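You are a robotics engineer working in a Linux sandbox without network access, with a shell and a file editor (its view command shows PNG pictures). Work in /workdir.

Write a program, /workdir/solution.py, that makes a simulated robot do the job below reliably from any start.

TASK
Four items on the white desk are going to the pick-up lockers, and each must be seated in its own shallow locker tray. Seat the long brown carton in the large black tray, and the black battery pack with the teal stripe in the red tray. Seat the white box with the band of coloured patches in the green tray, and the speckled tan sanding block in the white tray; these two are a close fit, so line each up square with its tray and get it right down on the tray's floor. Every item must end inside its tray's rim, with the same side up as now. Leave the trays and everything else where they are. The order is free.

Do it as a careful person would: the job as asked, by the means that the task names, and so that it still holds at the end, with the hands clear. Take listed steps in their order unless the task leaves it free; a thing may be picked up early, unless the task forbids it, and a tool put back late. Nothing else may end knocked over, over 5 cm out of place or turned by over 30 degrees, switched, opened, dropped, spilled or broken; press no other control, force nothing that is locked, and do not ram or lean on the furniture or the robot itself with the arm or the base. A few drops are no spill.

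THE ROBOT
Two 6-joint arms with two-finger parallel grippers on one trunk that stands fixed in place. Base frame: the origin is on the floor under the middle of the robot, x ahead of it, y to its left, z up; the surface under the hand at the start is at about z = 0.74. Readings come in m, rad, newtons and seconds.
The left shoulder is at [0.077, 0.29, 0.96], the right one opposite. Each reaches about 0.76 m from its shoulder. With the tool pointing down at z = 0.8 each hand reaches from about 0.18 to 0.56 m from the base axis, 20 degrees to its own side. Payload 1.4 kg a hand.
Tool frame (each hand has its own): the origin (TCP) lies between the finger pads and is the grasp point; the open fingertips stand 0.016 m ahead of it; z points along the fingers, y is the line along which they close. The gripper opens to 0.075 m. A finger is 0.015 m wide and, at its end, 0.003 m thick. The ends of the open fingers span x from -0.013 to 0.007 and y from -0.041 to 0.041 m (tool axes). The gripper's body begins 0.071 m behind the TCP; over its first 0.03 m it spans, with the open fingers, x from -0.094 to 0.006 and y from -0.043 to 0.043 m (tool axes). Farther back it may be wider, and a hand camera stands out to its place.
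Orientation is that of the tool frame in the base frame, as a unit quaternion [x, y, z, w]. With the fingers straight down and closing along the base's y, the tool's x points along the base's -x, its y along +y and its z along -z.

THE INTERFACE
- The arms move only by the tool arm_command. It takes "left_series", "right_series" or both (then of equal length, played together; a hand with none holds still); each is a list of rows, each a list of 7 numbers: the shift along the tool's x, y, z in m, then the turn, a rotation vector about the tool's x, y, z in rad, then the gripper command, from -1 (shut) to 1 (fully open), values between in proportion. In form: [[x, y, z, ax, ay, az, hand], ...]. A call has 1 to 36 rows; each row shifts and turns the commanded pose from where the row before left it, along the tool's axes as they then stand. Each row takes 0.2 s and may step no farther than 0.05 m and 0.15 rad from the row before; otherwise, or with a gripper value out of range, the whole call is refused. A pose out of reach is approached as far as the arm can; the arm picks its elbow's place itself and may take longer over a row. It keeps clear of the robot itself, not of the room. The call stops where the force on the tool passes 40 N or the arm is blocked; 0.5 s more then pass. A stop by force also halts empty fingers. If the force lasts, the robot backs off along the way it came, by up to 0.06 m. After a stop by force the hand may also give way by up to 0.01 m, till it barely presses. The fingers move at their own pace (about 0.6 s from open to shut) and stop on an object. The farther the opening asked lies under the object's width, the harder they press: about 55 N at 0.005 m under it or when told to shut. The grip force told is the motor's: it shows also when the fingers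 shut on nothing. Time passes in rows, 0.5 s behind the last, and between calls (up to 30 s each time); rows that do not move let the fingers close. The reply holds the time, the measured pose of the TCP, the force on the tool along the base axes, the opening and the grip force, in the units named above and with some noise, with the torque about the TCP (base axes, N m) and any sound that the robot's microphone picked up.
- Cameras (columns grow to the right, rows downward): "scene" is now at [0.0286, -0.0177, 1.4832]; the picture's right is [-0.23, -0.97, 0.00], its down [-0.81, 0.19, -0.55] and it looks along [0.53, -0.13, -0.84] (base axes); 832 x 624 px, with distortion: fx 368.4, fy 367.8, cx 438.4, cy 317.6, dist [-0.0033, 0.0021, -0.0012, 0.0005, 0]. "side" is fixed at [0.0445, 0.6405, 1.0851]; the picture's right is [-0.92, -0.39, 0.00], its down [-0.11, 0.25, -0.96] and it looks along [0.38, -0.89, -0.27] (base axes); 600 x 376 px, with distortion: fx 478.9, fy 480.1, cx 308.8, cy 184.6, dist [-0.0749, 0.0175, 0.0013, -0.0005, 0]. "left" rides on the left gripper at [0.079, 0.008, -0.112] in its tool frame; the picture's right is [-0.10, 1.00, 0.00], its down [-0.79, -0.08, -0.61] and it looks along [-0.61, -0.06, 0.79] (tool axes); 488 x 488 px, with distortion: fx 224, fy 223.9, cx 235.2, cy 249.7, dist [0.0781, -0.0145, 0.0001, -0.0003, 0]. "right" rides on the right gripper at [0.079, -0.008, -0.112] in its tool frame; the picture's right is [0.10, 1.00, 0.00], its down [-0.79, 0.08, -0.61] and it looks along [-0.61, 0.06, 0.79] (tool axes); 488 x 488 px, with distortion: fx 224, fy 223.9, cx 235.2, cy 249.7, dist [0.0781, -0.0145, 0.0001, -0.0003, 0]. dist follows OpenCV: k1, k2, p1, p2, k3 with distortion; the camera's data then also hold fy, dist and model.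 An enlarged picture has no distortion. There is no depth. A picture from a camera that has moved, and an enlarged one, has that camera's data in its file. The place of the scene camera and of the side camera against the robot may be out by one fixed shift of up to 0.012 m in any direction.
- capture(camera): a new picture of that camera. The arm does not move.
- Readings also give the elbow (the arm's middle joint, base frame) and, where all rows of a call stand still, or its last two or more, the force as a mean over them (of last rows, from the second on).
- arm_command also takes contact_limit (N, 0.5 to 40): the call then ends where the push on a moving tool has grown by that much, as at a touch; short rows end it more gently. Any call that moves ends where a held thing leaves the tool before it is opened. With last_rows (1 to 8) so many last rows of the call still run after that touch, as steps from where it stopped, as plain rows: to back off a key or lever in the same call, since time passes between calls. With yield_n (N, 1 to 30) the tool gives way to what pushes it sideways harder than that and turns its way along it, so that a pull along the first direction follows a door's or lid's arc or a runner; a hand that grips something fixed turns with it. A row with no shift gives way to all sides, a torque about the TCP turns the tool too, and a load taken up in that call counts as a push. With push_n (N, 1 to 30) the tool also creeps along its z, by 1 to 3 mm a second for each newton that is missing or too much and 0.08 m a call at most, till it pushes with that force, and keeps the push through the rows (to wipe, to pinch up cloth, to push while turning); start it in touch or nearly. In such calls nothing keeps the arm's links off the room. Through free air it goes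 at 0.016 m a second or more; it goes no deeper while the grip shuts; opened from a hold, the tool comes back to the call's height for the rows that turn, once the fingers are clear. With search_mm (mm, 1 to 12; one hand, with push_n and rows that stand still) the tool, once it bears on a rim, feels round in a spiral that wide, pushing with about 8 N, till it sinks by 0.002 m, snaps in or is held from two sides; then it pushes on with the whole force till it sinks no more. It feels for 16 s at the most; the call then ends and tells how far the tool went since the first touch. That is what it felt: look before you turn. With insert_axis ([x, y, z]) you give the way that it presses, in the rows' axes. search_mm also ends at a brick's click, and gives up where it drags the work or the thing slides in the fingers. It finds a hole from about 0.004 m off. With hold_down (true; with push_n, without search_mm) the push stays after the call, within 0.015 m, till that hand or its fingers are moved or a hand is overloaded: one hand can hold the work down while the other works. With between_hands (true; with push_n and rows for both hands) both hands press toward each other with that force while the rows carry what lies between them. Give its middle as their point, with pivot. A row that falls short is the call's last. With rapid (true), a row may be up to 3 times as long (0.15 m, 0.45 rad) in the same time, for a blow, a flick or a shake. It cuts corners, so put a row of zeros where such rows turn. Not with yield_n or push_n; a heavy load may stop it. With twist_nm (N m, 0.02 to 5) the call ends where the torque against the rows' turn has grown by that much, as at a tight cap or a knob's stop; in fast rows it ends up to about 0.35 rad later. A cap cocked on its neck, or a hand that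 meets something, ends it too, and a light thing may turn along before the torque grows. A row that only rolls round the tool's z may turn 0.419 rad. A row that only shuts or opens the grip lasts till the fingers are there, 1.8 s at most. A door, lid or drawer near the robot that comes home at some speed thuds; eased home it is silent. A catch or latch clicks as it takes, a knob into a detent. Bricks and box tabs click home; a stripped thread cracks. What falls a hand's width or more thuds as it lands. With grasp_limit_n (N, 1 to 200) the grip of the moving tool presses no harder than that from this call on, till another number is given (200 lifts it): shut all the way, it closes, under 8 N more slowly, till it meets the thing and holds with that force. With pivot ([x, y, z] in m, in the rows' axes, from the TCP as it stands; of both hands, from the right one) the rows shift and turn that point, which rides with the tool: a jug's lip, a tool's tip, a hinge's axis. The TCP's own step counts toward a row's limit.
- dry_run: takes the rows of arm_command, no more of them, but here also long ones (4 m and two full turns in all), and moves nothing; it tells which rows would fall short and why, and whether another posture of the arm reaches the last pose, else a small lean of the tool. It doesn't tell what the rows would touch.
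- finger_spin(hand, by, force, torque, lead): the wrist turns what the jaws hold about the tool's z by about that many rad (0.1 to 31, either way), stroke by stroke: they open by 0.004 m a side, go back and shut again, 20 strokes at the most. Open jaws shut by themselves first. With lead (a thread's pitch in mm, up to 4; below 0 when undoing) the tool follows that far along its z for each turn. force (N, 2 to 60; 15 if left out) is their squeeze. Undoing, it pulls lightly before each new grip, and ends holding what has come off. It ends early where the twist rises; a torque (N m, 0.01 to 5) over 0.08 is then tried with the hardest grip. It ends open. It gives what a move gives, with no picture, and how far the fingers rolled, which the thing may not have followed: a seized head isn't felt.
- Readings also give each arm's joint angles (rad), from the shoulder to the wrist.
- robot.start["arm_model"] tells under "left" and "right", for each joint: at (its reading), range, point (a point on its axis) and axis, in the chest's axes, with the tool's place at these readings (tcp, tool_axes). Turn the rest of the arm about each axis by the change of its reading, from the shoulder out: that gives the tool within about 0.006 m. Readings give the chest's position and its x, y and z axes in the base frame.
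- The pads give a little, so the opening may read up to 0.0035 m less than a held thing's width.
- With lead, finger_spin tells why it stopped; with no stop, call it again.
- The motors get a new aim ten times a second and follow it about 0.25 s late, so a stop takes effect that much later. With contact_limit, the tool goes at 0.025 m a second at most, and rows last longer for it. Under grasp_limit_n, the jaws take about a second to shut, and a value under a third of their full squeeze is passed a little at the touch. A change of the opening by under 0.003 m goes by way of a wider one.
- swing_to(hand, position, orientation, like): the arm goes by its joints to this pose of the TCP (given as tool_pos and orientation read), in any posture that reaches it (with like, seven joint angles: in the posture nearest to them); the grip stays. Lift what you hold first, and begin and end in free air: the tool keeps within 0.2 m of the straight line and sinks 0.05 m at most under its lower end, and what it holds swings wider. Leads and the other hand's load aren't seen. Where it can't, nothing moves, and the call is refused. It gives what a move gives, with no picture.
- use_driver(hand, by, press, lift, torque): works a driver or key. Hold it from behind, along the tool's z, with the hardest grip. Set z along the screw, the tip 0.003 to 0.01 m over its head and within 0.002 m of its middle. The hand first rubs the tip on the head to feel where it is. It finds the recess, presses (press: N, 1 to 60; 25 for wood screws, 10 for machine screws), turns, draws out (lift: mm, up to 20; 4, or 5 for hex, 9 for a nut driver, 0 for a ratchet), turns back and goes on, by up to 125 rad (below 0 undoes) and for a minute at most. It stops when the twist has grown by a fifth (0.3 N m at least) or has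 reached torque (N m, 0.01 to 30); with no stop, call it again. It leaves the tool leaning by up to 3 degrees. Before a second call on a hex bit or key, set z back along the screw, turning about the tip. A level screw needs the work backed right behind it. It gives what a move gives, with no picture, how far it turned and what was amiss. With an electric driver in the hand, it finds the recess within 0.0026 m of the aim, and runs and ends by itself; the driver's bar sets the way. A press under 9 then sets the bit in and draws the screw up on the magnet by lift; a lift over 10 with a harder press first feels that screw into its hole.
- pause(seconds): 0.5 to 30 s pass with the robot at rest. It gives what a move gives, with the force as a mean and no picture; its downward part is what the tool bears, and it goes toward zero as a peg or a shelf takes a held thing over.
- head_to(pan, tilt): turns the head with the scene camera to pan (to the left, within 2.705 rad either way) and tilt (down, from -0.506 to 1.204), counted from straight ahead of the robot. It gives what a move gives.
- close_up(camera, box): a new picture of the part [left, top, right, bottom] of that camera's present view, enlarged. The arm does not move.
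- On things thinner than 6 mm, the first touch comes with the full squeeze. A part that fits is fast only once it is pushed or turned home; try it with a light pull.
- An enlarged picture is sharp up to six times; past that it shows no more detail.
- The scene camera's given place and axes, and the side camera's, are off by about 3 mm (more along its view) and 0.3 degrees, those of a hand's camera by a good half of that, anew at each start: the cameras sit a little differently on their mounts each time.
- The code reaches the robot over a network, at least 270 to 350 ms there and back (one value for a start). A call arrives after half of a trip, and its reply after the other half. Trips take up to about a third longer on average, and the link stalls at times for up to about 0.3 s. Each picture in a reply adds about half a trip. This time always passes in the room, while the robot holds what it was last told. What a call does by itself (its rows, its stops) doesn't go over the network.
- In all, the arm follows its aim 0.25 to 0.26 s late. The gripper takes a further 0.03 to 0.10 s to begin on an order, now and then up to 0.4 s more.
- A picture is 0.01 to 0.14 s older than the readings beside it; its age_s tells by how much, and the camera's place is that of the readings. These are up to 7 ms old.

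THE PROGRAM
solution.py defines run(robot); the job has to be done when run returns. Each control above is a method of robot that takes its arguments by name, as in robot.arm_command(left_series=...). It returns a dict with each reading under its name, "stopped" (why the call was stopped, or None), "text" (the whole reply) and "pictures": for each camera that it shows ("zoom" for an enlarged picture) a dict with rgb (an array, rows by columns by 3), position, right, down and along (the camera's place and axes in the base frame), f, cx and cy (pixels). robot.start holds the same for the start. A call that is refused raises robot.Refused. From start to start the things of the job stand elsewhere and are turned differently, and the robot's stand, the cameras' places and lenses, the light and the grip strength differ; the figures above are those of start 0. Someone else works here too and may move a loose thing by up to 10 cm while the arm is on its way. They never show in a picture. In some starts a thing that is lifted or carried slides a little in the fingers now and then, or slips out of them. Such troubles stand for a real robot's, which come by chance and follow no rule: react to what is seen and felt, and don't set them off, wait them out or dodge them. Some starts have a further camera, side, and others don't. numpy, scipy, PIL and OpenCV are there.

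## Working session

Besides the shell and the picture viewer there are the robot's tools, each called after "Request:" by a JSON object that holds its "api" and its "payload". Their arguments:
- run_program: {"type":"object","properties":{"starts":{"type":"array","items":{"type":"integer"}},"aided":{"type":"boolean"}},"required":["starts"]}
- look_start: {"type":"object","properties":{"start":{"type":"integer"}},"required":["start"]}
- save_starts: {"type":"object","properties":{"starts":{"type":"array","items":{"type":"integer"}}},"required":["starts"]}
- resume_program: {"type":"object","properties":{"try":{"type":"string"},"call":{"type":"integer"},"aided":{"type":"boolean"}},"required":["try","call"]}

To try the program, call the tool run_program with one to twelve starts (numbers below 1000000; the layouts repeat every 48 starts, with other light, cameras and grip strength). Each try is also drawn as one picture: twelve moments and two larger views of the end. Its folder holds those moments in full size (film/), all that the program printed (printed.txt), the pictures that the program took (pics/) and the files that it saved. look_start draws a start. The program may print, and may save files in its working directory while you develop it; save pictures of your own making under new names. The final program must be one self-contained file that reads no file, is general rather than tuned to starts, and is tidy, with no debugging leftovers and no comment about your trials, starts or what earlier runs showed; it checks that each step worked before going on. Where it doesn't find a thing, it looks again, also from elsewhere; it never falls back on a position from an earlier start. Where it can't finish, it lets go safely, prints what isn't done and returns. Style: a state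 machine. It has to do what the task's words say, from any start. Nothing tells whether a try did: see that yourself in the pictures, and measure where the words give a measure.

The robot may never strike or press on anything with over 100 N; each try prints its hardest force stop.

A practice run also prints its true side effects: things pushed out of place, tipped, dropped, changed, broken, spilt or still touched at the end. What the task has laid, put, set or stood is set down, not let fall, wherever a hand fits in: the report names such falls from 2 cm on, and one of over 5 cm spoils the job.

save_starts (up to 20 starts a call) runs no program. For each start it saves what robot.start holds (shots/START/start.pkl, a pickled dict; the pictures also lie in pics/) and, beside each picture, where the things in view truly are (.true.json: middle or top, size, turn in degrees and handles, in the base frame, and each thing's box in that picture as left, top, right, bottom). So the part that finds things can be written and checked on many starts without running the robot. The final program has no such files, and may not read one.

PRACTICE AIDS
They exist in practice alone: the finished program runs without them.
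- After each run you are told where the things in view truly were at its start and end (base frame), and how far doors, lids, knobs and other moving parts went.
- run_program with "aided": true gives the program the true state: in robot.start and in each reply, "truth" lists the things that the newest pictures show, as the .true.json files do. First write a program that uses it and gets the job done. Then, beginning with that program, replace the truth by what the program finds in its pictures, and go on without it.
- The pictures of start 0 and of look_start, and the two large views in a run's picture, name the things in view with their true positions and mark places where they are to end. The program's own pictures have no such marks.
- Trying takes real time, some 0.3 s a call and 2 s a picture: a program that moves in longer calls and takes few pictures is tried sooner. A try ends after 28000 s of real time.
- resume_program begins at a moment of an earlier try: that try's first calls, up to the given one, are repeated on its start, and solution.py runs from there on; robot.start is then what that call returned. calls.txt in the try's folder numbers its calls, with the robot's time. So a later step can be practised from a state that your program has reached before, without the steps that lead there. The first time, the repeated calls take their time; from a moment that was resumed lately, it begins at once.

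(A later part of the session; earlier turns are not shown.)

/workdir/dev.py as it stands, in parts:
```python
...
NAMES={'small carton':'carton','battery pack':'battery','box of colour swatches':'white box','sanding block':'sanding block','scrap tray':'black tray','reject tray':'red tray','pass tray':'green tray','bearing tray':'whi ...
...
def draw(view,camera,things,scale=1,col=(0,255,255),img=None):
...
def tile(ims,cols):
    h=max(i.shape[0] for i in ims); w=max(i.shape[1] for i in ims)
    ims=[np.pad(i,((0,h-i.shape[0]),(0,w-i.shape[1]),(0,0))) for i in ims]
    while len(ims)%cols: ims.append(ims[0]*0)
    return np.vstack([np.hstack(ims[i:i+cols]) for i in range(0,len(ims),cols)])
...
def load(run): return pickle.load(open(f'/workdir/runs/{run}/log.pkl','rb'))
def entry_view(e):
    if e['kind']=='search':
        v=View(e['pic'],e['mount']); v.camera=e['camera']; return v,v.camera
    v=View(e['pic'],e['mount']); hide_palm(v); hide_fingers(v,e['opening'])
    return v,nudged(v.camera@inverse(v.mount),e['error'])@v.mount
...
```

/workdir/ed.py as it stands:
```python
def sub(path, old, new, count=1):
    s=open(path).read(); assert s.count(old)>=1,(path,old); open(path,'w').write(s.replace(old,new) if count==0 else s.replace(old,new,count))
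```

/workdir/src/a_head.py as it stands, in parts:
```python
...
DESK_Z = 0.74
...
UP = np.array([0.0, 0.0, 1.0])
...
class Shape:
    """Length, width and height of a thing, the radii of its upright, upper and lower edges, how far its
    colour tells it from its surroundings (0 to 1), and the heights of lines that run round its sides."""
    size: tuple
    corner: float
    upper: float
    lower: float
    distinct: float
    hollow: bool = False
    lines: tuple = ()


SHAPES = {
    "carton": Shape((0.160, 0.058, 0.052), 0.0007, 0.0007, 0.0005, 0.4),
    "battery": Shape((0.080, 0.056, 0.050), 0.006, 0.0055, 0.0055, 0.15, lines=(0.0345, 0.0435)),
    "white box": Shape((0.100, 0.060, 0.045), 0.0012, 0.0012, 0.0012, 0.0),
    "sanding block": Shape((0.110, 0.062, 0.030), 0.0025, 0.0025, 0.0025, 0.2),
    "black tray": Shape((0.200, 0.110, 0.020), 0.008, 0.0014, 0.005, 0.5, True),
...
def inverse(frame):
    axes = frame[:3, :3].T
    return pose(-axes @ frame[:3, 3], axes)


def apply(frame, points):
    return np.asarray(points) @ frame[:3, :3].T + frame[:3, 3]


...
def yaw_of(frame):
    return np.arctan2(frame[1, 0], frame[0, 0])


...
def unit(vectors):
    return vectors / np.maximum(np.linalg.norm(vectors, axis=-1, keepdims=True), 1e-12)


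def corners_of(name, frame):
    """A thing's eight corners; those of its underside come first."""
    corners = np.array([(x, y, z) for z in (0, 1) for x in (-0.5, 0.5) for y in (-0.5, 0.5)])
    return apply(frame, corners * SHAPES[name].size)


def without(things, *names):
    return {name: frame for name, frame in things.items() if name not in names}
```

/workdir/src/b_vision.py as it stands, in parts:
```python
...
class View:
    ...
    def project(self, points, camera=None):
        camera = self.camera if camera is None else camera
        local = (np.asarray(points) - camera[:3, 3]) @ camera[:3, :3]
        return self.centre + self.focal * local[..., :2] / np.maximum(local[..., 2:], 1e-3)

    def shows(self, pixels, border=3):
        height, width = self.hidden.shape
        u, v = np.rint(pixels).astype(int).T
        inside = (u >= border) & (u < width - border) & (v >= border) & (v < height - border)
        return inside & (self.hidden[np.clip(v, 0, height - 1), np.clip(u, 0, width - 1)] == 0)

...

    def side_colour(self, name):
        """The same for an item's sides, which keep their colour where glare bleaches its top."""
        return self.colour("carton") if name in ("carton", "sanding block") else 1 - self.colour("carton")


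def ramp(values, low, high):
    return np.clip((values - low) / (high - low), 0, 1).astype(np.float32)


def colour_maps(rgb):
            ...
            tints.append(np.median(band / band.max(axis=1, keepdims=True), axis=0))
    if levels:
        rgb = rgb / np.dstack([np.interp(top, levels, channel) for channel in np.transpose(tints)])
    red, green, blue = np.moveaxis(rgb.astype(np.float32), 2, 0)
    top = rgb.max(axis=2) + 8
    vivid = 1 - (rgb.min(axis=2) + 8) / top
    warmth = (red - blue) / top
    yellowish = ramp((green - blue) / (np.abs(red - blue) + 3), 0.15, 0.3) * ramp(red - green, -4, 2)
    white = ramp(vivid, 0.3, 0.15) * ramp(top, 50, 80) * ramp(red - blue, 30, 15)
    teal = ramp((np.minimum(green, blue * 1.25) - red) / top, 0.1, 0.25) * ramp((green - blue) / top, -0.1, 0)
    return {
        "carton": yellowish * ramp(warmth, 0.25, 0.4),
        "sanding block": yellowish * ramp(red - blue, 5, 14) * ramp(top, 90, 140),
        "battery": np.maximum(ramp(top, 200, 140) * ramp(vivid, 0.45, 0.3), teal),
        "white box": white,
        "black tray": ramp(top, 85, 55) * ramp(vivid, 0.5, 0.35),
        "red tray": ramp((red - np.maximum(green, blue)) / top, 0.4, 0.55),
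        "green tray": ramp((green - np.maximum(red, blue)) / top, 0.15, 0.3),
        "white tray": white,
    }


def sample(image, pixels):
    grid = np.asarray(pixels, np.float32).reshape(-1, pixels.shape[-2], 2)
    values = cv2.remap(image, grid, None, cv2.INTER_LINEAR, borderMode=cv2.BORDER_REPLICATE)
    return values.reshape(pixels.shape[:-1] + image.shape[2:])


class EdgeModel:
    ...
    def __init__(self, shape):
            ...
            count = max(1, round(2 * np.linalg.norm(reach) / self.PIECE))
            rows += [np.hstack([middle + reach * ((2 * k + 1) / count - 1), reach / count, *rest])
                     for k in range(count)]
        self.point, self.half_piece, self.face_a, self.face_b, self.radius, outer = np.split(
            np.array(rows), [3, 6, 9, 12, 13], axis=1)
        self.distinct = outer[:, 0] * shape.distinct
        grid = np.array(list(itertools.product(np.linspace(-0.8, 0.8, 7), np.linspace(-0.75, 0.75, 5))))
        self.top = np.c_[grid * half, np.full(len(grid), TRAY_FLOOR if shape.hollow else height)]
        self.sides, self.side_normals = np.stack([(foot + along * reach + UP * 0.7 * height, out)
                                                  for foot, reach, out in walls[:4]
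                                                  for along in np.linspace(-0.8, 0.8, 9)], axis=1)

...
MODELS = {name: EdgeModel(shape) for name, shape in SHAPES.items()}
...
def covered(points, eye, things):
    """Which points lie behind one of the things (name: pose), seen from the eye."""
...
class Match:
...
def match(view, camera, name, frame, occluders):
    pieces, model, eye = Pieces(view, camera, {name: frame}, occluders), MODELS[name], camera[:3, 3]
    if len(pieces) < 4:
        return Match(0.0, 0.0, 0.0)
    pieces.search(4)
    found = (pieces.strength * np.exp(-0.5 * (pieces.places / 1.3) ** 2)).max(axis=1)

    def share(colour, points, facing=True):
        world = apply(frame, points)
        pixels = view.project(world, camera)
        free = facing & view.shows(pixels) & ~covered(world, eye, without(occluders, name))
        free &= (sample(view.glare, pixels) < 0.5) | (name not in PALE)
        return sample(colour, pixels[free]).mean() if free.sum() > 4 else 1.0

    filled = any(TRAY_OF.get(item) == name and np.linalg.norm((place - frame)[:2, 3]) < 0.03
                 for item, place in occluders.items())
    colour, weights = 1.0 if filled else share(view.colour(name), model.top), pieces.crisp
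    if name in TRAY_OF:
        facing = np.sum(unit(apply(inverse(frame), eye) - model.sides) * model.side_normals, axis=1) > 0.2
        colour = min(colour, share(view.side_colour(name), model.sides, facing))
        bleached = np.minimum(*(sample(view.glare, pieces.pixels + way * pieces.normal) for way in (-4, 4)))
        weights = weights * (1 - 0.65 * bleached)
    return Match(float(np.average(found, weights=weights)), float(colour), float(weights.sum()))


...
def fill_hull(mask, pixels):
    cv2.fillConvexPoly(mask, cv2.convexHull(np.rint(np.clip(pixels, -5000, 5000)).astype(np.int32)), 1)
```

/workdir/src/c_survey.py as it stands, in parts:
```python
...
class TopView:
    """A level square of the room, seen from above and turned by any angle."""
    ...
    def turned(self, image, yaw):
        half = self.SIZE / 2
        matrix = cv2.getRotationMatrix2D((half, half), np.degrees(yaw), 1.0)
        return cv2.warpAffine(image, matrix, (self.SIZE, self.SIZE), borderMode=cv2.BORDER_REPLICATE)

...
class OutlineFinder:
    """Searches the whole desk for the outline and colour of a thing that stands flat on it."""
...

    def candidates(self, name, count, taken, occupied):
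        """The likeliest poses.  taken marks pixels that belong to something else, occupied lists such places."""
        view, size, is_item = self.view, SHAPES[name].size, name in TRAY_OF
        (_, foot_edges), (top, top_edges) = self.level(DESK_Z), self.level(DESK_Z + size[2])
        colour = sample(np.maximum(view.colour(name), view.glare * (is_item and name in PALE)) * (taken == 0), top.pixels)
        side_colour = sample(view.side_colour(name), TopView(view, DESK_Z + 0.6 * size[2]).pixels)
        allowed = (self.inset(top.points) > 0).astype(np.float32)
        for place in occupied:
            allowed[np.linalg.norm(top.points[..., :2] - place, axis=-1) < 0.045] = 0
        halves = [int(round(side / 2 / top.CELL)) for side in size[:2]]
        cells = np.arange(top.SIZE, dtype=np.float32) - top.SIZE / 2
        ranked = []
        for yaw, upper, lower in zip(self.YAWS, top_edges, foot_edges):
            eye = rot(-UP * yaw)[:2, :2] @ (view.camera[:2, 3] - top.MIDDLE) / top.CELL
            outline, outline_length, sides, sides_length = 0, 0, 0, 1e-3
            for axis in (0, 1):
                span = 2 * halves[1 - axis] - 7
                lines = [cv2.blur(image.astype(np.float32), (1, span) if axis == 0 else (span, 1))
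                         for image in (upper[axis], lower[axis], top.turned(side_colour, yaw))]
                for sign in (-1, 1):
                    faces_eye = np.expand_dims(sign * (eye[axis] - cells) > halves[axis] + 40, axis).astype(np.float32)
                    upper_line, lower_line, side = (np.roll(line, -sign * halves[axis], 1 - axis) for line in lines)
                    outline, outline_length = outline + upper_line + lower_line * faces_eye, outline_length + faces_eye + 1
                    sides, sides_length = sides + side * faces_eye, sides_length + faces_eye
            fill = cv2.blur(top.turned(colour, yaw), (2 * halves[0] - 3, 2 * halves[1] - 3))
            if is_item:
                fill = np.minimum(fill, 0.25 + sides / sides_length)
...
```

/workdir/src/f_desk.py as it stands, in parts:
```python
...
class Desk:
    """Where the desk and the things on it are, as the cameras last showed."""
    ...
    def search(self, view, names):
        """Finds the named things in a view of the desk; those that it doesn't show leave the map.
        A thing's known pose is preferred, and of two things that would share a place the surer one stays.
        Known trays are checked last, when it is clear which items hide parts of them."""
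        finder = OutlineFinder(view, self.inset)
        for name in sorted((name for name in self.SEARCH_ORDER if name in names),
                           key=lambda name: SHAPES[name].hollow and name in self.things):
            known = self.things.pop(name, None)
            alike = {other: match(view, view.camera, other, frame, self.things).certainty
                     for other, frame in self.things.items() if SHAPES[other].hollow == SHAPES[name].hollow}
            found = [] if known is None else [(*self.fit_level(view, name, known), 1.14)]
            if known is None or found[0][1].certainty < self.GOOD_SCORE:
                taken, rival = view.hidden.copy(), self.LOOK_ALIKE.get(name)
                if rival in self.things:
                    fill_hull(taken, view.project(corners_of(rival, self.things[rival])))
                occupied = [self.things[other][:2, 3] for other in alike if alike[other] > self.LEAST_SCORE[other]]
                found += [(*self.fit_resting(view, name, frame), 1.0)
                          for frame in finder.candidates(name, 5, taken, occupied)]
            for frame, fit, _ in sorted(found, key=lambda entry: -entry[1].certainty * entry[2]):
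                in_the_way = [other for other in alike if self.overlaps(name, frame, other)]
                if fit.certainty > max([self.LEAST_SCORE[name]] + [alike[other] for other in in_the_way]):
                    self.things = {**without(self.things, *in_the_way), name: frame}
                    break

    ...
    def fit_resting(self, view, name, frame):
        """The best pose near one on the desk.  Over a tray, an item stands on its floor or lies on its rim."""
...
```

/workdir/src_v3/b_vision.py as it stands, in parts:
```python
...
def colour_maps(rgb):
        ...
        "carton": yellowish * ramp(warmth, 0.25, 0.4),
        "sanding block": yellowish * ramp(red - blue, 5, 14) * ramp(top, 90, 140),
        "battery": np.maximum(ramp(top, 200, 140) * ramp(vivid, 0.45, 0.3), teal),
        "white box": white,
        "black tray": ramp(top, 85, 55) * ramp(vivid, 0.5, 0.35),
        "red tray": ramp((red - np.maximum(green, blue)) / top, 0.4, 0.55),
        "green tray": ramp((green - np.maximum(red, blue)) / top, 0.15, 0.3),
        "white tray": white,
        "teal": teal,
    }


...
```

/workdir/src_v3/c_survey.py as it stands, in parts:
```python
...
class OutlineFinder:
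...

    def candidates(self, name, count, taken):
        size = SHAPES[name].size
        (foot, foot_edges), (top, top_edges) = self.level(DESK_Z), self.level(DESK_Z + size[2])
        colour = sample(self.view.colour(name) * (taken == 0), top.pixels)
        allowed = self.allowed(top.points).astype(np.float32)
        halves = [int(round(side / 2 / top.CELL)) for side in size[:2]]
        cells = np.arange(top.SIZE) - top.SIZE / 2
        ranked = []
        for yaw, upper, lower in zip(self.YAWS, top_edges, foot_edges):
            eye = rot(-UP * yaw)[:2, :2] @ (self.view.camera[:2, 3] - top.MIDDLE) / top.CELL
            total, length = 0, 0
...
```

View /workdir/v/a.png

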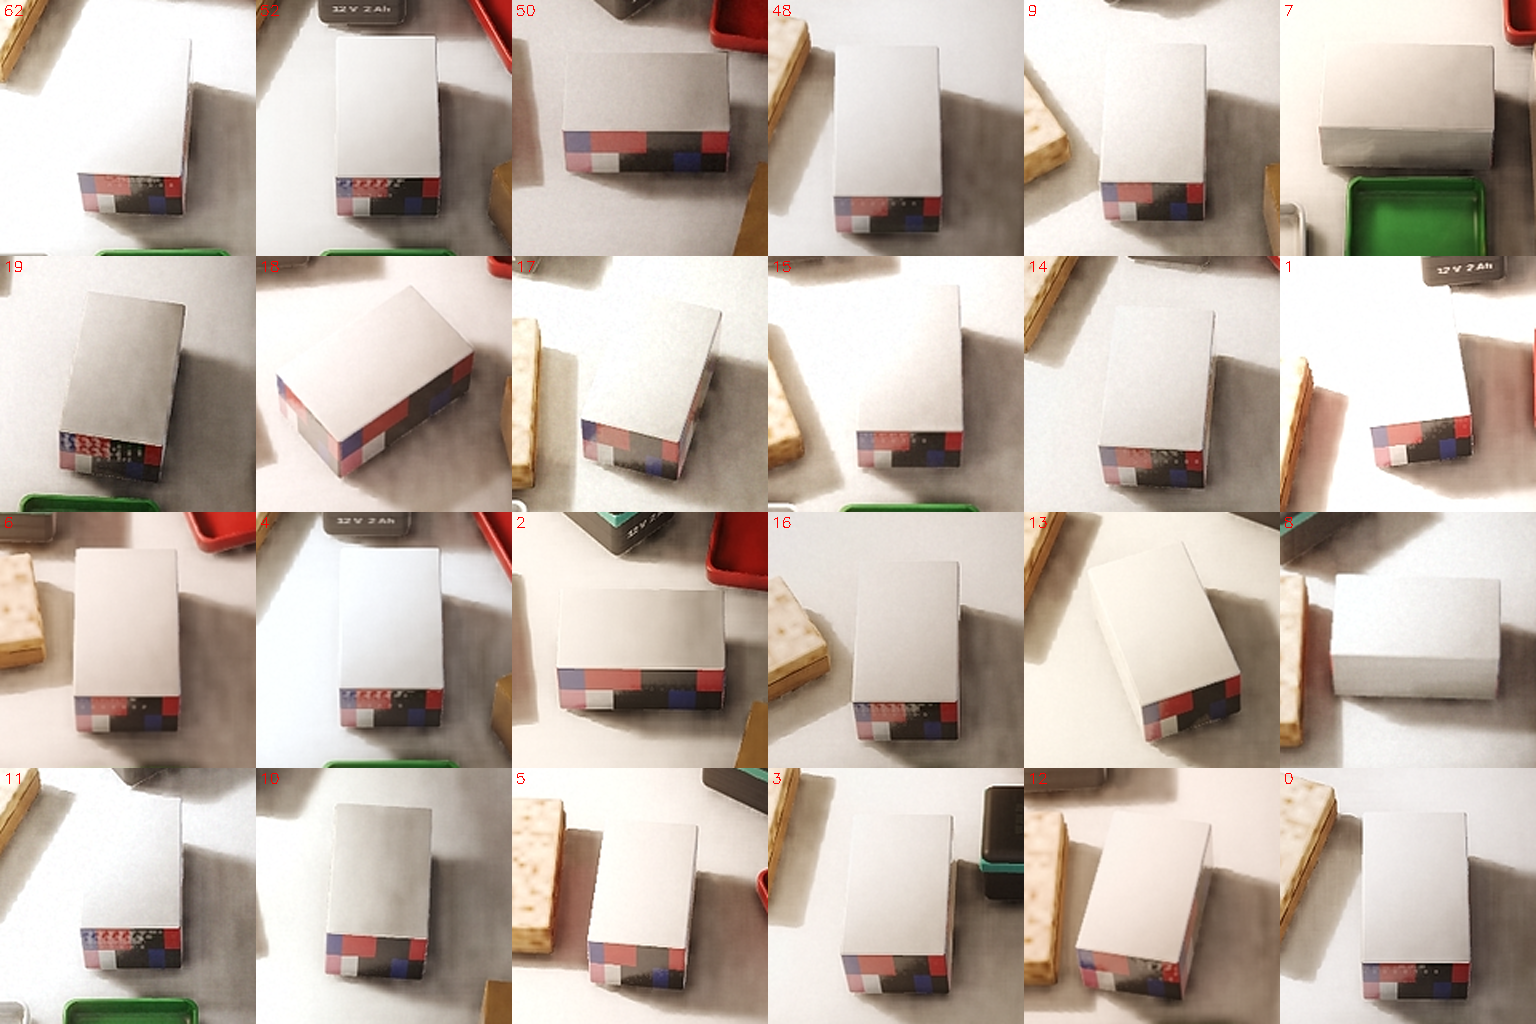

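```bash
cd /workdir && export OMP_NUM_THREADS=1 OPENBLAS_NUM_THREADS=1; python - <<'E'
from ed import sub
sub('src/b_vision.py','''    def side_colour(self, name):
        """The same for an item's sides, which keep their colour where glare bleaches its top."""
        return self.colour("carton") if name in ("carton", "sanding block") else 1 - self.colour("carton")
''','''    def side_colour(self, name, axis):
        """The same for an item's ends (axis 0) or long sides, which keep their colour where glare bleaches
        its top.  The coloured patches cover both ends of the white box, but only one of its long sides."""
        if name == "white box" and axis == 0:
            return self.colour("patches")
        return self.colour("carton") if name in ("carton", "sanding block") else 1 - self.colour("carton")
''')
sub('src/b_vision.py','''        "white box": white,
''','''        "white box": white,
        "patches": np.maximum(ramp(vivid, 0.15, 0.3), ramp(top, 120, 80)) * (1 - brown),
''')
sub('src/b_vision.py','''        "carton": yellowish * ramp(warmth, 0.25, 0.4),
''','''        "carton": brown,
''')
sub('src/b_vision.py','''    white = ramp(vivid''','''    brown = yellowish * ramp(warmth, 0.25, 0.4)
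    white = ramp(vivid''')
sub('src/b_vision.py','''        facing = np.sum(unit(apply(inverse(frame), eye) - model.sides) * model.side_normals, axis=1) > 0.2
        colour = min(colour, share(view.side_colour(name), model.sides, facing))
''','''        facing = np.sum(unit(apply(inverse(frame), eye) - model.sides) * model.side_normals, axis=1) > 0.25
        colour = min(colour, *(share(view.side_colour(name, axis), model.sides, facing & (model.side_normals[:, axis] != 0))
                               for axis in (0, 1)))
''')
sub('src/c_survey.py','''        side_colour = sample(view.side_colour(name), TopView(view, DESK_Z + 0.6 * size[2]).pixels)
''','''        side_pixels = TopView(view, DESK_Z + 0.6 * size[2]).pixels
        side_colours = [sample(view.side_colour(name, axis), side_pixels) for axis in (0, 1)]
''')
sub('src/c_survey.py','top.turned(side_colour, yaw))]','top.turned(side_colours[axis], yaw))]')
E
cat > q3.py <<'E'
from dev import *
import sys
np.set_printoptions(precision=0)
r,i=sys.argv[1].split('/'); n=sys.argv[2]; e=load(r)[int(i)]
v,_=entry_view(e); D=Desk(); D.corner=e['corner']; D.things=dict(e['before'] if e['before'] else e['things']); D.things.pop(n,None)
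T={NAMES[t['name']]:t for t in e['truth'] or [] if t['name'] in NAMES and 'centre' in t}
print(T.get(n)); F=OutlineFinder(v,D.inset); taken=v.hidden.copy(); rv=D.LOOK_ALIKE.get(n)
if rv in D.things: fill_hull(taken,v.project(corners_of(rv,D.things[rv])))
for c in F.candidates(n,8,taken,[]):
    f,m=D.fit_resting(v,n,c); print(c[:3,3]*1000,round(np.degrees(yaw_of(c))),'->',apply(f,UP*SHAPES[n].size[2]/2)*1000,np.degrees(Rotation.from_matrix(f[:3,:3]).as_euler('xyz')),f'{m.edges:.2f} {m.colour:.2f} {m.count:.0f}')
E
python q3.py 014_start62/0 'white box'; python q3.py 014_start48/68 battery; python q3.py 014_start48/74 battery;  python q3.py 014_start50/108 battery
```

```text
{'name': 'box of colour swatches', 'centre': [0.512, 0.061, 0.762], 'size': [0.1, 0.06, 0.045], 'yaw': -3.0, 'tilt': 0, 'foot_top_z': [0.74, 0.785]}
[661.  52. 740.] -6 -> [662.  53. 762.] [-0. -0. -7.] 0.39 0.00 48
[679.  50. 740.] -6 -> [682.  50. 763.] [-0. -0. -7.] 0.38 1.00 33
[692.  50. 740.] -10 -> [702.  60. 763.] [  0.  -0. -13.] 0.25 1.00 22
[700.  54. 740.] -6 -> [698.  49. 762.] [ 0. -0. -6.] 0.34 1.00 38
[470.  -1. 740.] -10 -> [466.   4. 771.] [13. -3. -6.] 0.28 0.64 77
[690.  64. 740.] 86 -> [691.  76. 763.] [-0.  0. 84.] 0.17 1.00 19
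[683.  51. 740.] -18 -> [699.  45. 763.] [  0.   0. -14.] 0.30 1.00 39
[451. 134. 740.] -86 -> [444. 130. 772.] [ 11.  -3. -91.] 0.50 1.00 57
{'name': 'battery pack', 'centre': [0.576, -0.24, 0.775], 'size': [0.056, 0.08, 0.05], 'yaw': -109.0, 'tilt': 14, 'foot_top_z': [0.744, 0.806]}
[320.   1. 740.] 2 -> [317.   1. 778.] [-5. -2.  1.] 0.32 0.71 30
[300.   0. 740.] 2 -> [288.   4. 794.] [ 1. -1.  1.] 0.42 0.74 68
[288.  12. 740.] -90 -> [279.  14. 775.] [-17.   2. -89.] 0.42 0.84 65
[270.  14. 740.] -90 -> [260.  11. 776.] [-18.  -3. -90.] 0.41 0.83 60
[260.  -0. 740.] -90 -> [262.  -1. 768.] [-19.  -3. -89.] 0.42 0.79 68
[291.   4. 740.] 82 -> [285.  -6. 775.] [16. -0. 92.] 0.39 0.82 64
[300.   5. 740.] -10 -> [297.   3. 783.] [-2.  7. -2.] 0.41 0.73 54
[288.  11. 740.] -78 -> [285.  14. 773.] [-17.   2. -89.] 0.38 0.83 57
{'name': 'battery pack', 'centre': [0.576, -0.24, 0.775], 'size': [0.056, 0.08, 0.05], 'yaw': -109.0, 'tilt': 14, 'foot_top_z': [0.744, 0.806]}
[300.   0. 740.] 2 -> [287.   3. 795.] [ 0. -1.  2.] 0.43 0.75 69
[288.  12. 740.] -90 -> [278.  14. 775.] [-17.   2. -89.] 0.44 0.84 67
[320.   1. 740.] 2 -> [321.   2. 769.] [-0. -0.  2.] 0.75 0.70 19
[270.  14. 740.] -90 -> [261.  13. 772.] [-19.  -2. -90.] 0.44 0.85 66
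[291.   4. 740.] 82 -> [286.  14. 779.] [ 2. -3. 91.] 0.36 0.83 69
[306.  14. 740.] -90 -> [283.  14. 776.] [-10.   1. -89.] 0.40 0.84 75
[287.  15. 740.] -78 -> [283.  14. 776.] [-10.   2. -89.] 0.40 0.84 75
[302.   3. 740.] -10 -> [301.  10. 776.] [12. -2.  1.] 0.43 0.74 49
{'name': 'battery pack', 'centre': [0.681, -0.06, 0.776], 'size': [0.056, 0.08, 0.05], 'yaw': -114.0, 'tilt': 13, 'foot_top_z': [0.744, 0.809]}
[356.  58. 740.] -90 -> [352.  69. 775.] [ -5.   5. -91.] 0.43 0.82 54
[356.  38. 740.] -90 -> [349.  38. 781.] [ -4.   2. -90.] 0.50 0.72 76
[389.  41. 740.] -2 -> [384.  43. 777.] [-6. -5. -1.] 0.46 0.72 33
[369.  41. 740.] 2 -> [359.  44. 782.] [-0. -3. -1.] 0.55 0.71 54
[336.  58. 740.] -90 -> [323.  65. 769.] [ -0.  -0. -90.] 0.49 0.69 54
[691. -66. 740.] -14 -> [688. -65. 765.] [  0.   0. -12.] 0.35 1.00 57
[698. -68. 740.] -26 -> [700. -67. 765.] [  0.  -0. -23.] 0.41 1.00 86
[350.  37. 740.] 78 -> [344.  38. 779.] [15. -3. 91.] 0.50 0.72 76
```

```bash
cd /workdir && export OMP_NUM_THREADS=1 OPENBLAS_NUM_THREADS=1; cat > q3.py <<'E'
from dev import *
import sys
np.set_printoptions(precision=0)
r,i=sys.argv[1].split('/'); n=sys.argv[2]; e=load(r)[int(i)]
v,_=entry_view(e); D=Desk(); D.corner=e['corner']; D.things=dict(e['before'])
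T={NAMES[t['name']]:t for t in e['truth'] or [] if t['name'] in NAMES and 'centre' in t}
print(T.get(n))
_c=OutlineFinder.candidates
def cand(self,name,count,taken,occ):
    res=_c(self,name,10 if name==n else count,taken,occ)
    if name==n:
        for c in res:
            f,m=D.fit_resting(v,n,c); print(c[:3,3]*1000,round(np.degrees(yaw_of(c))),'->',apply(f,UP*SHAPES[n].size[2]/2)*1000,np.degrees(Rotation.from_matrix(f[:3,:3]).as_euler('xyz')),f'{m.edges:.2f} {m.colour:.2f} {m.count:.0f}')
    return res[:count]
OutlineFinder.candidates=cand
D.search(v,e['names'])
E
python q3.py 014_start62/0 'white box'; python q3.py 014_start48/68 battery;  python q3.py 014_start50/108 battery
```

```text
{'name': 'box of colour swatches', 'centre': [0.512, 0.061, 0.762], 'size': [0.1, 0.06, 0.045], 'yaw': -3.0, 'tilt': 0, 'foot_top_z': [0.74, 0.785]}
[470.  -1. 740.] -10 -> [466.   4. 771.] [13. -3. -6.] 0.28 0.64 77
[451. 134. 740.] -86 -> [444. 130. 772.] [ 11.  -3. -91.] 0.50 1.00 57
[514.  56. 740.] 2 -> [514.  56. 762.] [ 0. -0. -2.] 0.69 0.66 40
[543.  58. 740.] -6 -> [542.  54. 763.] [ 0. -0. -3.] 0.48 0.00 37
[514.  57. 740.] -10 -> [514.  55. 762.] [-0. -0. -3.] 0.68 0.66 40
[470.  54. 740.] 2 -> [466.  57. 773.] [  7. -10.   2.] 0.41 0.87 47
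[697.  -7. 740.] 6 -> [682.  -8. 772.] [ 2. -5.  2.] 0.34 0.87 53
[470.   2. 740.] 2 -> [466.  -3. 772.] [  0. -10.  -1.] 0.29 0.44 61
[494.  76. 740.] -90 -> [495.  76. 762.] [  0.  -0. -92.] 0.55 1.00 40
[724.  66. 740.] 62 -> [725.  61. 762.] [ 0. -0. 64.] 0.34 1.00 48
{'name': 'battery pack', 'centre': [0.576, -0.24, 0.775], 'size': [0.056, 0.08, 0.05], 'yaw': -109.0, 'tilt': 14, 'foot_top_z': [0.744, 0.806]}
[260.  14. 740.] -90 -> [257.  14. 775.] [ -0.   6. -88.] 0.40 0.77 64
[ 586. -229.  740.] 82 -> [ 572. -225.  769.] [-1.  6. 75.] 0.40 0.73 75
[256.  -2. 740.] -90 -> [259.  -1. 769.] [ -0.  -0. -90.] 0.37 0.70 70
[ 549. -220.  740.] 82 -> [ 541. -211.  773.] [21.  2. 78.] 0.39 0.72 66
[ 552. -219.  740.] 70 -> [ 534. -209.  787.] [ 1.  1. 71.] 0.35 0.72 76
[ 574. -236.  740.] -10 -> [ 567. -234.  778.] [-12.   1. -17.] 0.60 1.00 57
[272. -57. 740.] 2 -> [268. -54. 777.] [ 3. -3.  1.] 0.33 1.00 73
[256. -72. 740.] -90 -> [256. -65. 776.] [  3.   5. -89.] 0.32 1.00 79
[267.  15. 740.] -78 -> [260.  12. 774.] [-18.  -4. -90.] 0.42 0.84 56
[283.  44. 740.] 2 -> [271.  44. 769.] [0. 0. 0.] 0.39 0.93 53
{'name': 'battery pack', 'centre': [0.681, -0.06, 0.776], 'size': [0.056, 0.08, 0.05], 'yaw': -114.0, 'tilt': 13, 'foot_top_z': [0.744, 0.809]}
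[691. -66. 740.] -14 -> [688. -65. 765.] [  0.   0. -12.] 0.35 1.00 57
[698. -68. 740.] -26 -> [700. -67. 765.] [  0.  -0. -23.] 0.41 1.00 86
[326.  38. 740.] -90 -> [324.  39. 773.] [-21.   3. -89.] 0.49 0.70 67
[324.  60. 740.] -90 -> [323.  68. 776.] [-21.   1. -90.] 0.47 0.85 58
[348.  80. 740.] -2 -> [347.  80. 769.] [ 0.  0. -1.] 0.46 0.88 54
[699. -65. 740.] -38 -> [705. -65. 765.] [  0.   0. -33.] 0.39 0.99 86
[337. 100. 740.] 2 -> [335.  89. 769.] [ 0.  0. -0.] 0.43 0.88 59
[678. -60. 740.] -22 -> [678. -57. 765.] [  0.   0. -21.] 0.40 0.88 86
[338.  68. 740.] -90 -> [333.  68. 777.] [-13.   2. -90.] 0.43 0.79 62
[350.  97. 740.] 18 -> [335.  92. 783.] [-1. -0. 25.] 0.34 0.77 54
```

```bash
cd /workdir && export OMP_NUM_THREADS=1 OPENBLAS_NUM_THREADS=1; cat > q4.py <<'E'
# teal / patch share at the fitted poses in logged pictures
from dev import *
import sys
from multiprocessing import Pool
def one(r):
    L=load(r); out=[]
    for i,e in enumerate(L):
        if i%3 and i>0: continue
        v,c=entry_view(e); eye=c[:3,3]
        rgb=cv2.GaussianBlur(v.rgb,(0,0),1.5)
        for n in('battery','white box'):
            if n not in e['things']: continue
            f=e['things'][n]; m=MODELS[n]; pts=m.sides.copy()
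            if n=='battery': pts[:,2]=0.039
            fc=np.sum(unit(apply(inverse(f),eye)-pts)*m.side_normals,axis=1)
            w=apply(f,pts); px=v.project(w,c)
            free=(fc>0.25)&v.shows(px)&~covered(w,eye,without(e['things'],n))&((w-eye)@c[:3,2]>0.02)
            if n=='white box': free&=m.side_normals[:,0]!=0
            if free.sum()>4:
                mm=match(v,c,n,f,e['things'])
                out.append((r,i,e['kind'],n,float(sample(v.colour('teal' if n=='battery' else 'patches'),px[free]).mean()),mm.edges,mm.count,fc[free].mean()))
    return out
if __name__=='__main__':
    runs=[d.split('/')[1] for d in sorted(glob.glob('runs/01[234]_start*/log.pkl'))]
    with Pool(2) as p: R=sum(p.map(one,runs),[])
    for n in('battery','white box'):
        for k in('search','look'):
            a=[x for x in R if x[3]==n and x[2]==k and x[5]>0.55]; s=np.array([x[4] for x in a])
            print(n,k,len(a),np.percentile(s,[0,1,5,25,50,75]).round(2),[(x[0],x[1],round(x[4],2),round(x[7],2)) for x in sorted(a,key=lambda x:x[4])[:6]])
E
python - <<'E'
from ed import sub
sub('src/b_vision.py','''        "white box": white,
''','''        "teal": teal,
        "white box": white,
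''')
E
python q4.py
```

```text
battery search 104 [0.2  0.22 0.54 1.   1.   1.  ] [('014_start50', 135, 0.2, np.float64(0.34)), ('014_start50', 114, 0.21, np.float64(0.34)), ('012_start9', 0, 0.5, np.float64(0.42)), ('013_start9', 0, 0.5, np.float64(0.42)), ('013_start9', 3, 0.52, np.float64(0.42)), ('012_start9', 9, 0.54, np.float64(0.42))]
battery look 133 [0.07 0.59 0.84 1.   1.   1.  ] [('013_start7', 57, 0.07, np.float64(0.97)), ('014_start52', 30, 0.53, np.float64(0.3)), ('012_start2', 18, 0.73, np.float64(0.83)), ('014_start50', 39, 0.77, np.float64(0.82)), ('012_start6', 30, 0.8, np.float64(0.77)), ('014_start48', 21, 0.83, np.float64(0.48))]
white box search 92 [0.   0.   0.   0.8  0.9  0.96] [('012_start1', 18, 0.0, np.float64(0.48)), ('012_start1', 27, 0.0, np.float64(0.49)), ('012_start1', 33, 0.0, np.float64(0.48)), ('012_start1', 39, 0.0, np.float64(0.5)), ('012_start1', 51, 0.0, np.float64(0.49)), ('012_start1', 54, 0.0, np.float64(0.5))]
white box look 75 [0.   0.29 0.63 0.96 1.   1.  ] [('012_start4', 12, 0.0, np.float64(0.89)), ('013_start7', 57, 0.39, np.float64(0.51)), ('014_start62', 15, 0.56, np.float64(0.26)), ('013_start18', 3, 0.62, np.float64(0.59)), ('014_start48', 30, 0.64, np.float64(0.29)), ('014_start50', 9, 0.66, np.float64(0.93))]
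```

```bash
cd /workdir && export OMP_NUM_THREADS=1 OPENBLAS_NUM_THREADS=1; python - <<'E'
from dev import *
ims=[]
for r,i in (('012_start1',18),('012_start4',12),('013_start7',57),('013_start9',0),('014_start50',114),('014_start50',9)):
    e=load(r)[i]; v,c=entry_view(e); im=draw(v,c,{k:f for k,f in e['things'].items() if k in('battery','white box')}); im=cv2.resize(im,None,fx=640/im.shape[1],fy=640/im.shape[1]); cv2.putText(im,f'{r}/{i}',(5,20),0,.7,(0,0,255),2); ims.append(im)
cv2.imwrite('v/a.png',tile(ims,3))
E
```

```text
(no output)
```

View /workdir/v/a.png

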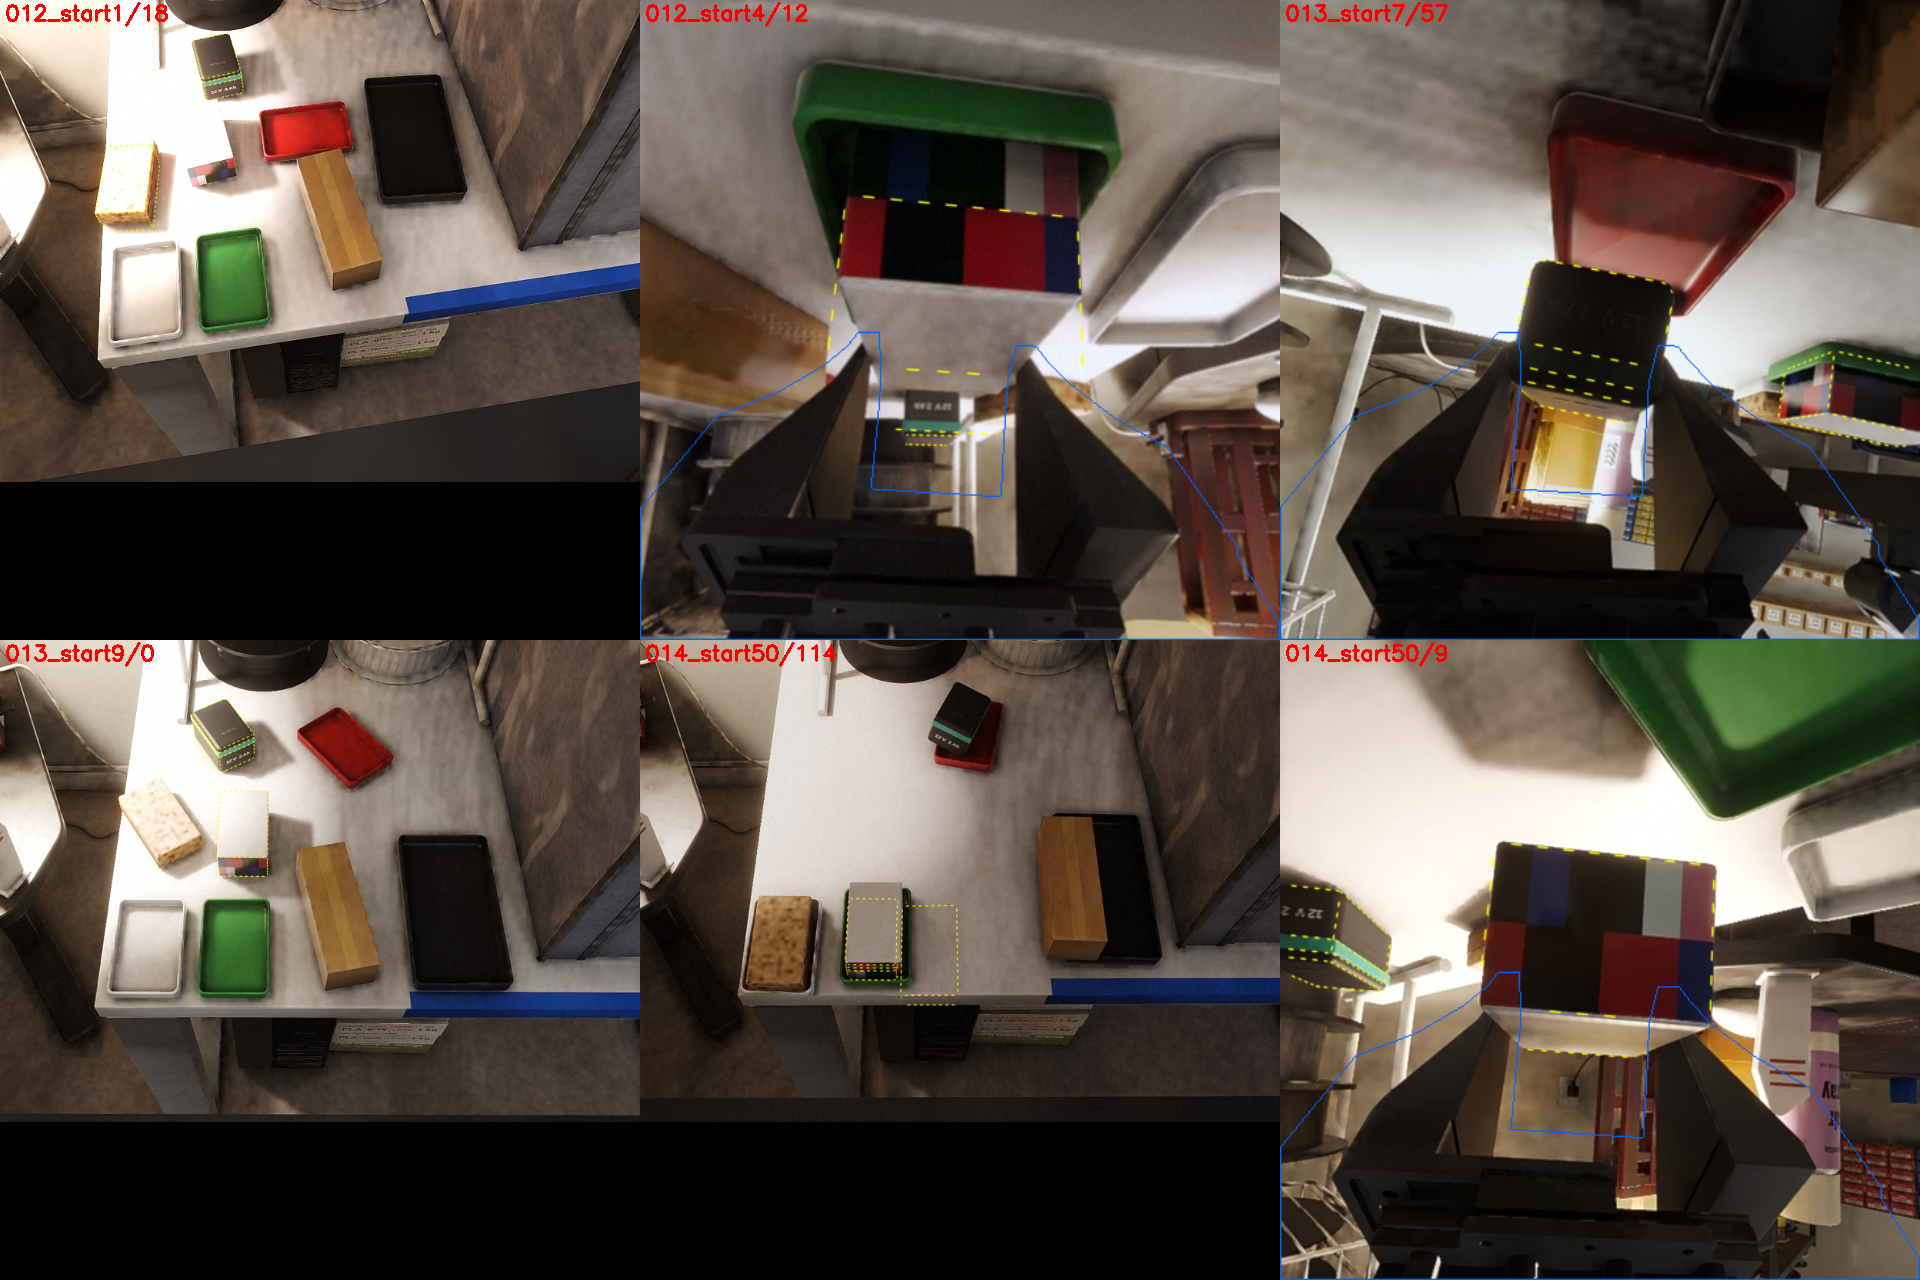

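```bash
cd /workdir && export OMP_NUM_THREADS=1 OPENBLAS_NUM_THREADS=1; python - <<'E'
from ed import sub
sub('src/b_vision.py','''        "teal": teal,
''','''        "stripe": np.maximum(teal, ramp(top, 36, 24)),
''')
sub('src/b_vision.py','''        if name == "white box" and axis == 0:
            return self.colour("patches")
        return self.colour("carton") if name in ("carton", "sanding block") else 1 - self.colour("carton")
''','''        if name == "white box":
            return 1 - self.colour("carton") if axis else self.colour("patches")
        return self.colour("stripe" if name == "battery" else "carton")
''')
sub('src/b_vision.py','foot + along * reach + UP * 0.7 * height, out)','foot + along * reach + UP * shape.band, out)')
sub('src/a_head.py','''    lines: tuple = ()

''','''    lines: tuple = ()

    @property
    def band(self):
        """The height at which the colour of the sides is judged."""
        return np.mean(self.lines) if self.lines else 0.67 * self.size[2]

''')
sub('src/c_survey.py','''        side_pixels = TopView(view, DESK_Z + 0.6 * size[2]).pixels
        side_colours = [sample(view.side_colour(name, axis), side_pixels) for axis in (0, 1)]
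''','''        band = TopView(view, DESK_Z + SHAPES[name].band).pixels
        side_colours = [cv2.dilate(sample(view.side_colour(name, axis), band), np.ones((3, 3))) for axis in (0, 1)]
''')
sub('src/c_survey.py','''    def candidates(self, name, count, taken, occupied):
        """The likeliest poses.  taken marks pixels that belong to something else, occupied lists such places."""
''','''    def candidates(self, name, count, taken):
        """The likeliest poses.  taken marks pixels that belong to something else."""
''')
sub('src/c_survey.py','''        for place in occupied:
            allowed[np.linalg.norm(top.points[..., :2] - place, axis=-1) < 0.045] = 0
''','')
sub('src/f_desk.py','''                taken, rival = view.hidden.copy(), self.LOOK_ALIKE.get(name)
                if rival in self.things:
                    fill_hull(taken, view.project(corners_of(rival, self.things[rival])))
                occupied = [self.things[other][:2, 3] for other in alike if alike[other] > self.LEAST_SCORE[other]]
                found += [(*self.fit_resting(view, name, frame), 1.0)
                          for frame in finder.candidates(name, 5, taken, occupied)]
''','''                taken = view.hidden.copy()
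                for other, frame in self.things.items():
                    if other == self.LOOK_ALIKE.get(name) or alike.get(other, 0) > self.GOOD_SCORE:
                        fill_hull(taken, view.project(corners_of(other, frame)))
                found += [(*self.fit_resting(view, name, frame), 1.0) for frame in finder.candidates(name, 6, taken)]
''')
E
sed -i 's/def cand(self,name,count,taken,occ)/def cand(self,name,count,taken)/; s/,taken,occ)/,taken)/' q3.py
python q3.py 014_start62/0 'white box'; python q3.py 014_start48/68 battery;  python q3.py 014_start50/108 battery; python sv.py '0*' 1
```

```text
{'name': 'box of colour swatches', 'centre': [0.512, 0.061, 0.762], 'size': [0.1, 0.06, 0.045], 'yaw': -3.0, 'tilt': 0, 'foot_top_z': [0.74, 0.785]}
[470.  -1. 740.] -10 -> [466.   4. 771.] [13. -3. -6.] 0.28 0.66 77
[451. 134. 740.] -86 -> [444. 130. 772.] [ 11.  -3. -91.] 0.50 1.00 57
[514.  56. 740.] 2 -> [514.  56. 762.] [ 0. -0. -2.] 0.69 0.68 40
[543.  58. 740.] -6 -> [542.  54. 763.] [ 0. -0. -3.] 0.48 0.00 37
[514.  57. 740.] -10 -> [514.  55. 762.] [-0. -0. -3.] 0.68 0.69 40
[470.  54. 740.] 2 -> [466.  57. 773.] [  7. -10.   2.] 0.41 0.87 47
[697.  -7. 740.] 6 -> [682.  -8. 772.] [ 2. -5.  2.] 0.34 0.87 53
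[472.   2. 740.] 2 -> [466.  -3. 771.] [  0. -10.  -1.] 0.28 0.44 61
[494.  76. 740.] -90 -> [495.  76. 762.] [  0.  -0. -92.] 0.55 1.00 40
[320. -26. 740.] -90 -> [313. -26. 778.] [  8.  -4. -91.] 0.51 0.77 56
{'name': 'battery pack', 'centre': [0.576, -0.24, 0.775], 'size': [0.056, 0.08, 0.05], 'yaw': -109.0, 'tilt': 14, 'foot_top_z': [0.744, 0.806]}
[ 586. -229.  740.] 82 -> [ 573. -225.  771.] [-18.   6.  76.] 0.39 0.76 74
[ 549. -220.  740.] 82 -> [ 541. -211.  773.] [21.  2. 78.] 0.39 0.72 66
[ 552. -219.  740.] 70 -> [ 544. -216.  770.] [18.  3. 71.] 0.33 0.74 68
[ 574. -236.  740.] -10 -> [ 567. -234.  778.] [-12.   1. -17.] 0.60 1.00 57
[ 576. -216.  740.] -10 -> [ 573. -215.  774.] [ -8.   1. -18.] 0.40 0.70 57
[ 574. -231.  740.] -22 -> [ 569. -234.  775.] [-14.   0. -20.] 0.60 1.00 89
[ 561. -211.  740.] -10 -> [ 556. -208.  774.] [ -3.  -3. -16.] 0.32 0.56 61
[ 556. -224.  740.] -18 -> [ 559. -232.  778.] [-12.   0. -19.] 0.43 1.00 89
[ 587. -230.  740.] -86 -> [ 567. -225.  776.] [ -0.  -1. -99.] 0.32 0.59 86
[ 585. -229.  740.] 70 -> [ 580. -224.  778.] [-13.   3.  79.] 0.39 0.80 61
{'name': 'battery pack', 'centre': [0.681, -0.06, 0.776], 'size': [0.056, 0.08, 0.05], 'yaw': -114.0, 'tilt': 13, 'foot_top_z': [0.744, 0.809]}
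[698. -68. 740.] -26 -> [700. -67. 765.] [  0.  -0. -23.] 0.41 0.78 86
[693. -66. 740.] -14 -> [698. -67. 765.] [ -0.   0. -18.] 0.38 0.68 89
[699. -65. 740.] -38 -> [705. -65. 765.] [  0.   0. -33.] 0.39 0.67 86
[705. -60. 740.] -46 -> [705. -64. 765.] [  0.   0. -35.] 0.39 0.67 86
[704. -82. 740.] 74 -> [695. -78. 765.] [-0. -0. 75.] 0.29 0.38 69
[705. -81. 740.] 62 -> [699. -78. 765.] [ 0. -0. 68.] 0.34 0.33 86
[682. -73. 740.] 62 -> [687. -72. 765.] [ 0. -0. 58.] 0.35 0.07 87
[680. -71. 740.] 74 -> [674. -75. 765.] [ 0. -0. 77.] 0.34 0.08 66
[708. -54. 740.] -34 -> [705. -65. 765.] [  0.   0. -32.] 0.39 0.72 86
[678. -57. 740.] -18 -> [678. -57. 765.] [  0.   0. -21.] 0.40 0.00 86
014_start62/0  caon:0.78 bary:0.77 whox:0.69 sack:0.65 blay:0.52 reay:0.62 gray:0.69 whay:0.62
014_start52/0  caon:0.56 bary:0.76 whox:0.71 sack:0.71 blay:0.54 reay:0.64 gray:0.65 whay:0.74
014_start50/0  caon:0.75 bary:0.81 whox:0.71 sack:0.64 blay:0.47 reay:0.66 gray:0.64 whay:0.56
014_start48/0  caon:0.74 bary:0.76 whox:0.72 sack:0.65 blay:0.48 reay:0.63 gray:0.62 whay:0.66
013_start9/0   caon:0.70 bary:0.60BAD[-1.  -3.  -0.  -4.6] whox:0.73 sack:0.65 blay:0.57 reay:0.69 gray:0.68 whay:0.62
013_start7/0   caon:0.71 bary:0.75 whox:0.70 sack:NONE blay:0.55 reay:0.60 gray:0.63 whay:0.62
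013_start19/0  caon:0.72 bary:0.76 whox:0.72 sack:0.65 blay:0.51 reay:0.65 gray:0.65 whay:0.66
013_start18/0  caon:0.70 bary:0.74 whox:NONE sack:0.61 blay:0.46 reay:0.67 gray:0.62 whay:0.62
013_start17/0  caon:0.75 bary:0.73(c0.6) whox:0.56BAD[-211.1 -103.4    8.5  -76.6] sack:0.64 blay:0.56 reay:0.66 gray:0.69 whay:0.73
013_start15/0  caon:0.74 bary:0.68(c0.5) whox:0.64 sack:0.57 blay:0.47 reay:0.66 gray:0.63 whay:0.71
013_start14/0  caon:0.74 bary:0.73 whox:0.69 sack:0.70 blay:0.50 reay:0.64 gray:0.66 whay:0.63
013_start1/0   caon:0.68 bary:0.78 whox:0.66 sack:0.55 blay:0.54 reay:0.63 gray:0.66 whay:0.63
012_start6/0   caon:0.74 bary:0.70 whox:0.74 sack:0.63 blay:0.52 reay:0.59 gray:0.55 whay:0.61
012_start4/0   caon:0.61 bary:0.77 whox:0.72 sack:0.63 blay:0.54 reay:0.67 gray:0.66 whay:0.73
012_start2/0   caon:0.79 bary:0.81(c0.6) whox:0.71 sack:0.65 blay:0.54 reay:0.69 gray:0.68 whay:0.60
012_start16/0  caon:0.76 bary:0.44(c0.2) whox:0.74 sack:0.64 blay:0.52 reay:0.65 gray:0.68 whay:0.64
012_start13/0  caon:0.74 bary:0.74 whox:0.64 sack:0.71 blay:0.48 reay:0.62 gray:0.63 whay:0.61
011_start8/0   caon:0.68 bary:NONE whox:0.77 sack:0.57 blay:0.49 reay:0.61 gray:0.59 whay:0.59
011_start11/0  caon:0.79 bary:0.43BAD[ 11.5  -5.9   0.  -14.7] whox:0.68 sack:0.62 blay:0.56 reay:0.66 gray:0.65 whay:0.59
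011_start10/0  caon:0.65 bary:0.78 whox:0.70 sack:0.62 blay:0.49 reay:0.58 gray:0.64 whay:0.64
009_start5/0   caon:0.73 bary:0.76 whox:0.69(c0.5) sack:0.62 blay:0.56 reay:0.65 gray:0.62 whay:0.68
009_start3/0   caon:0.74 bary:0.70 whox:0.69 sack:0.59 blay:0.57 reay:0.66 gray:0.67 whay:0.65
009_start12/0  caon:0.71 bary:0.68(c0.6) whox:0.64(c0.5) sack:0.57 blay:0.55 reay:0.62 gray:0.66 whay:0.58
009_start0/0   caon:0.78 bary:0.77 whox:0.75 sack:0.62 blay:0.46 reay:0.64 gray:0.61 whay:0.68
```

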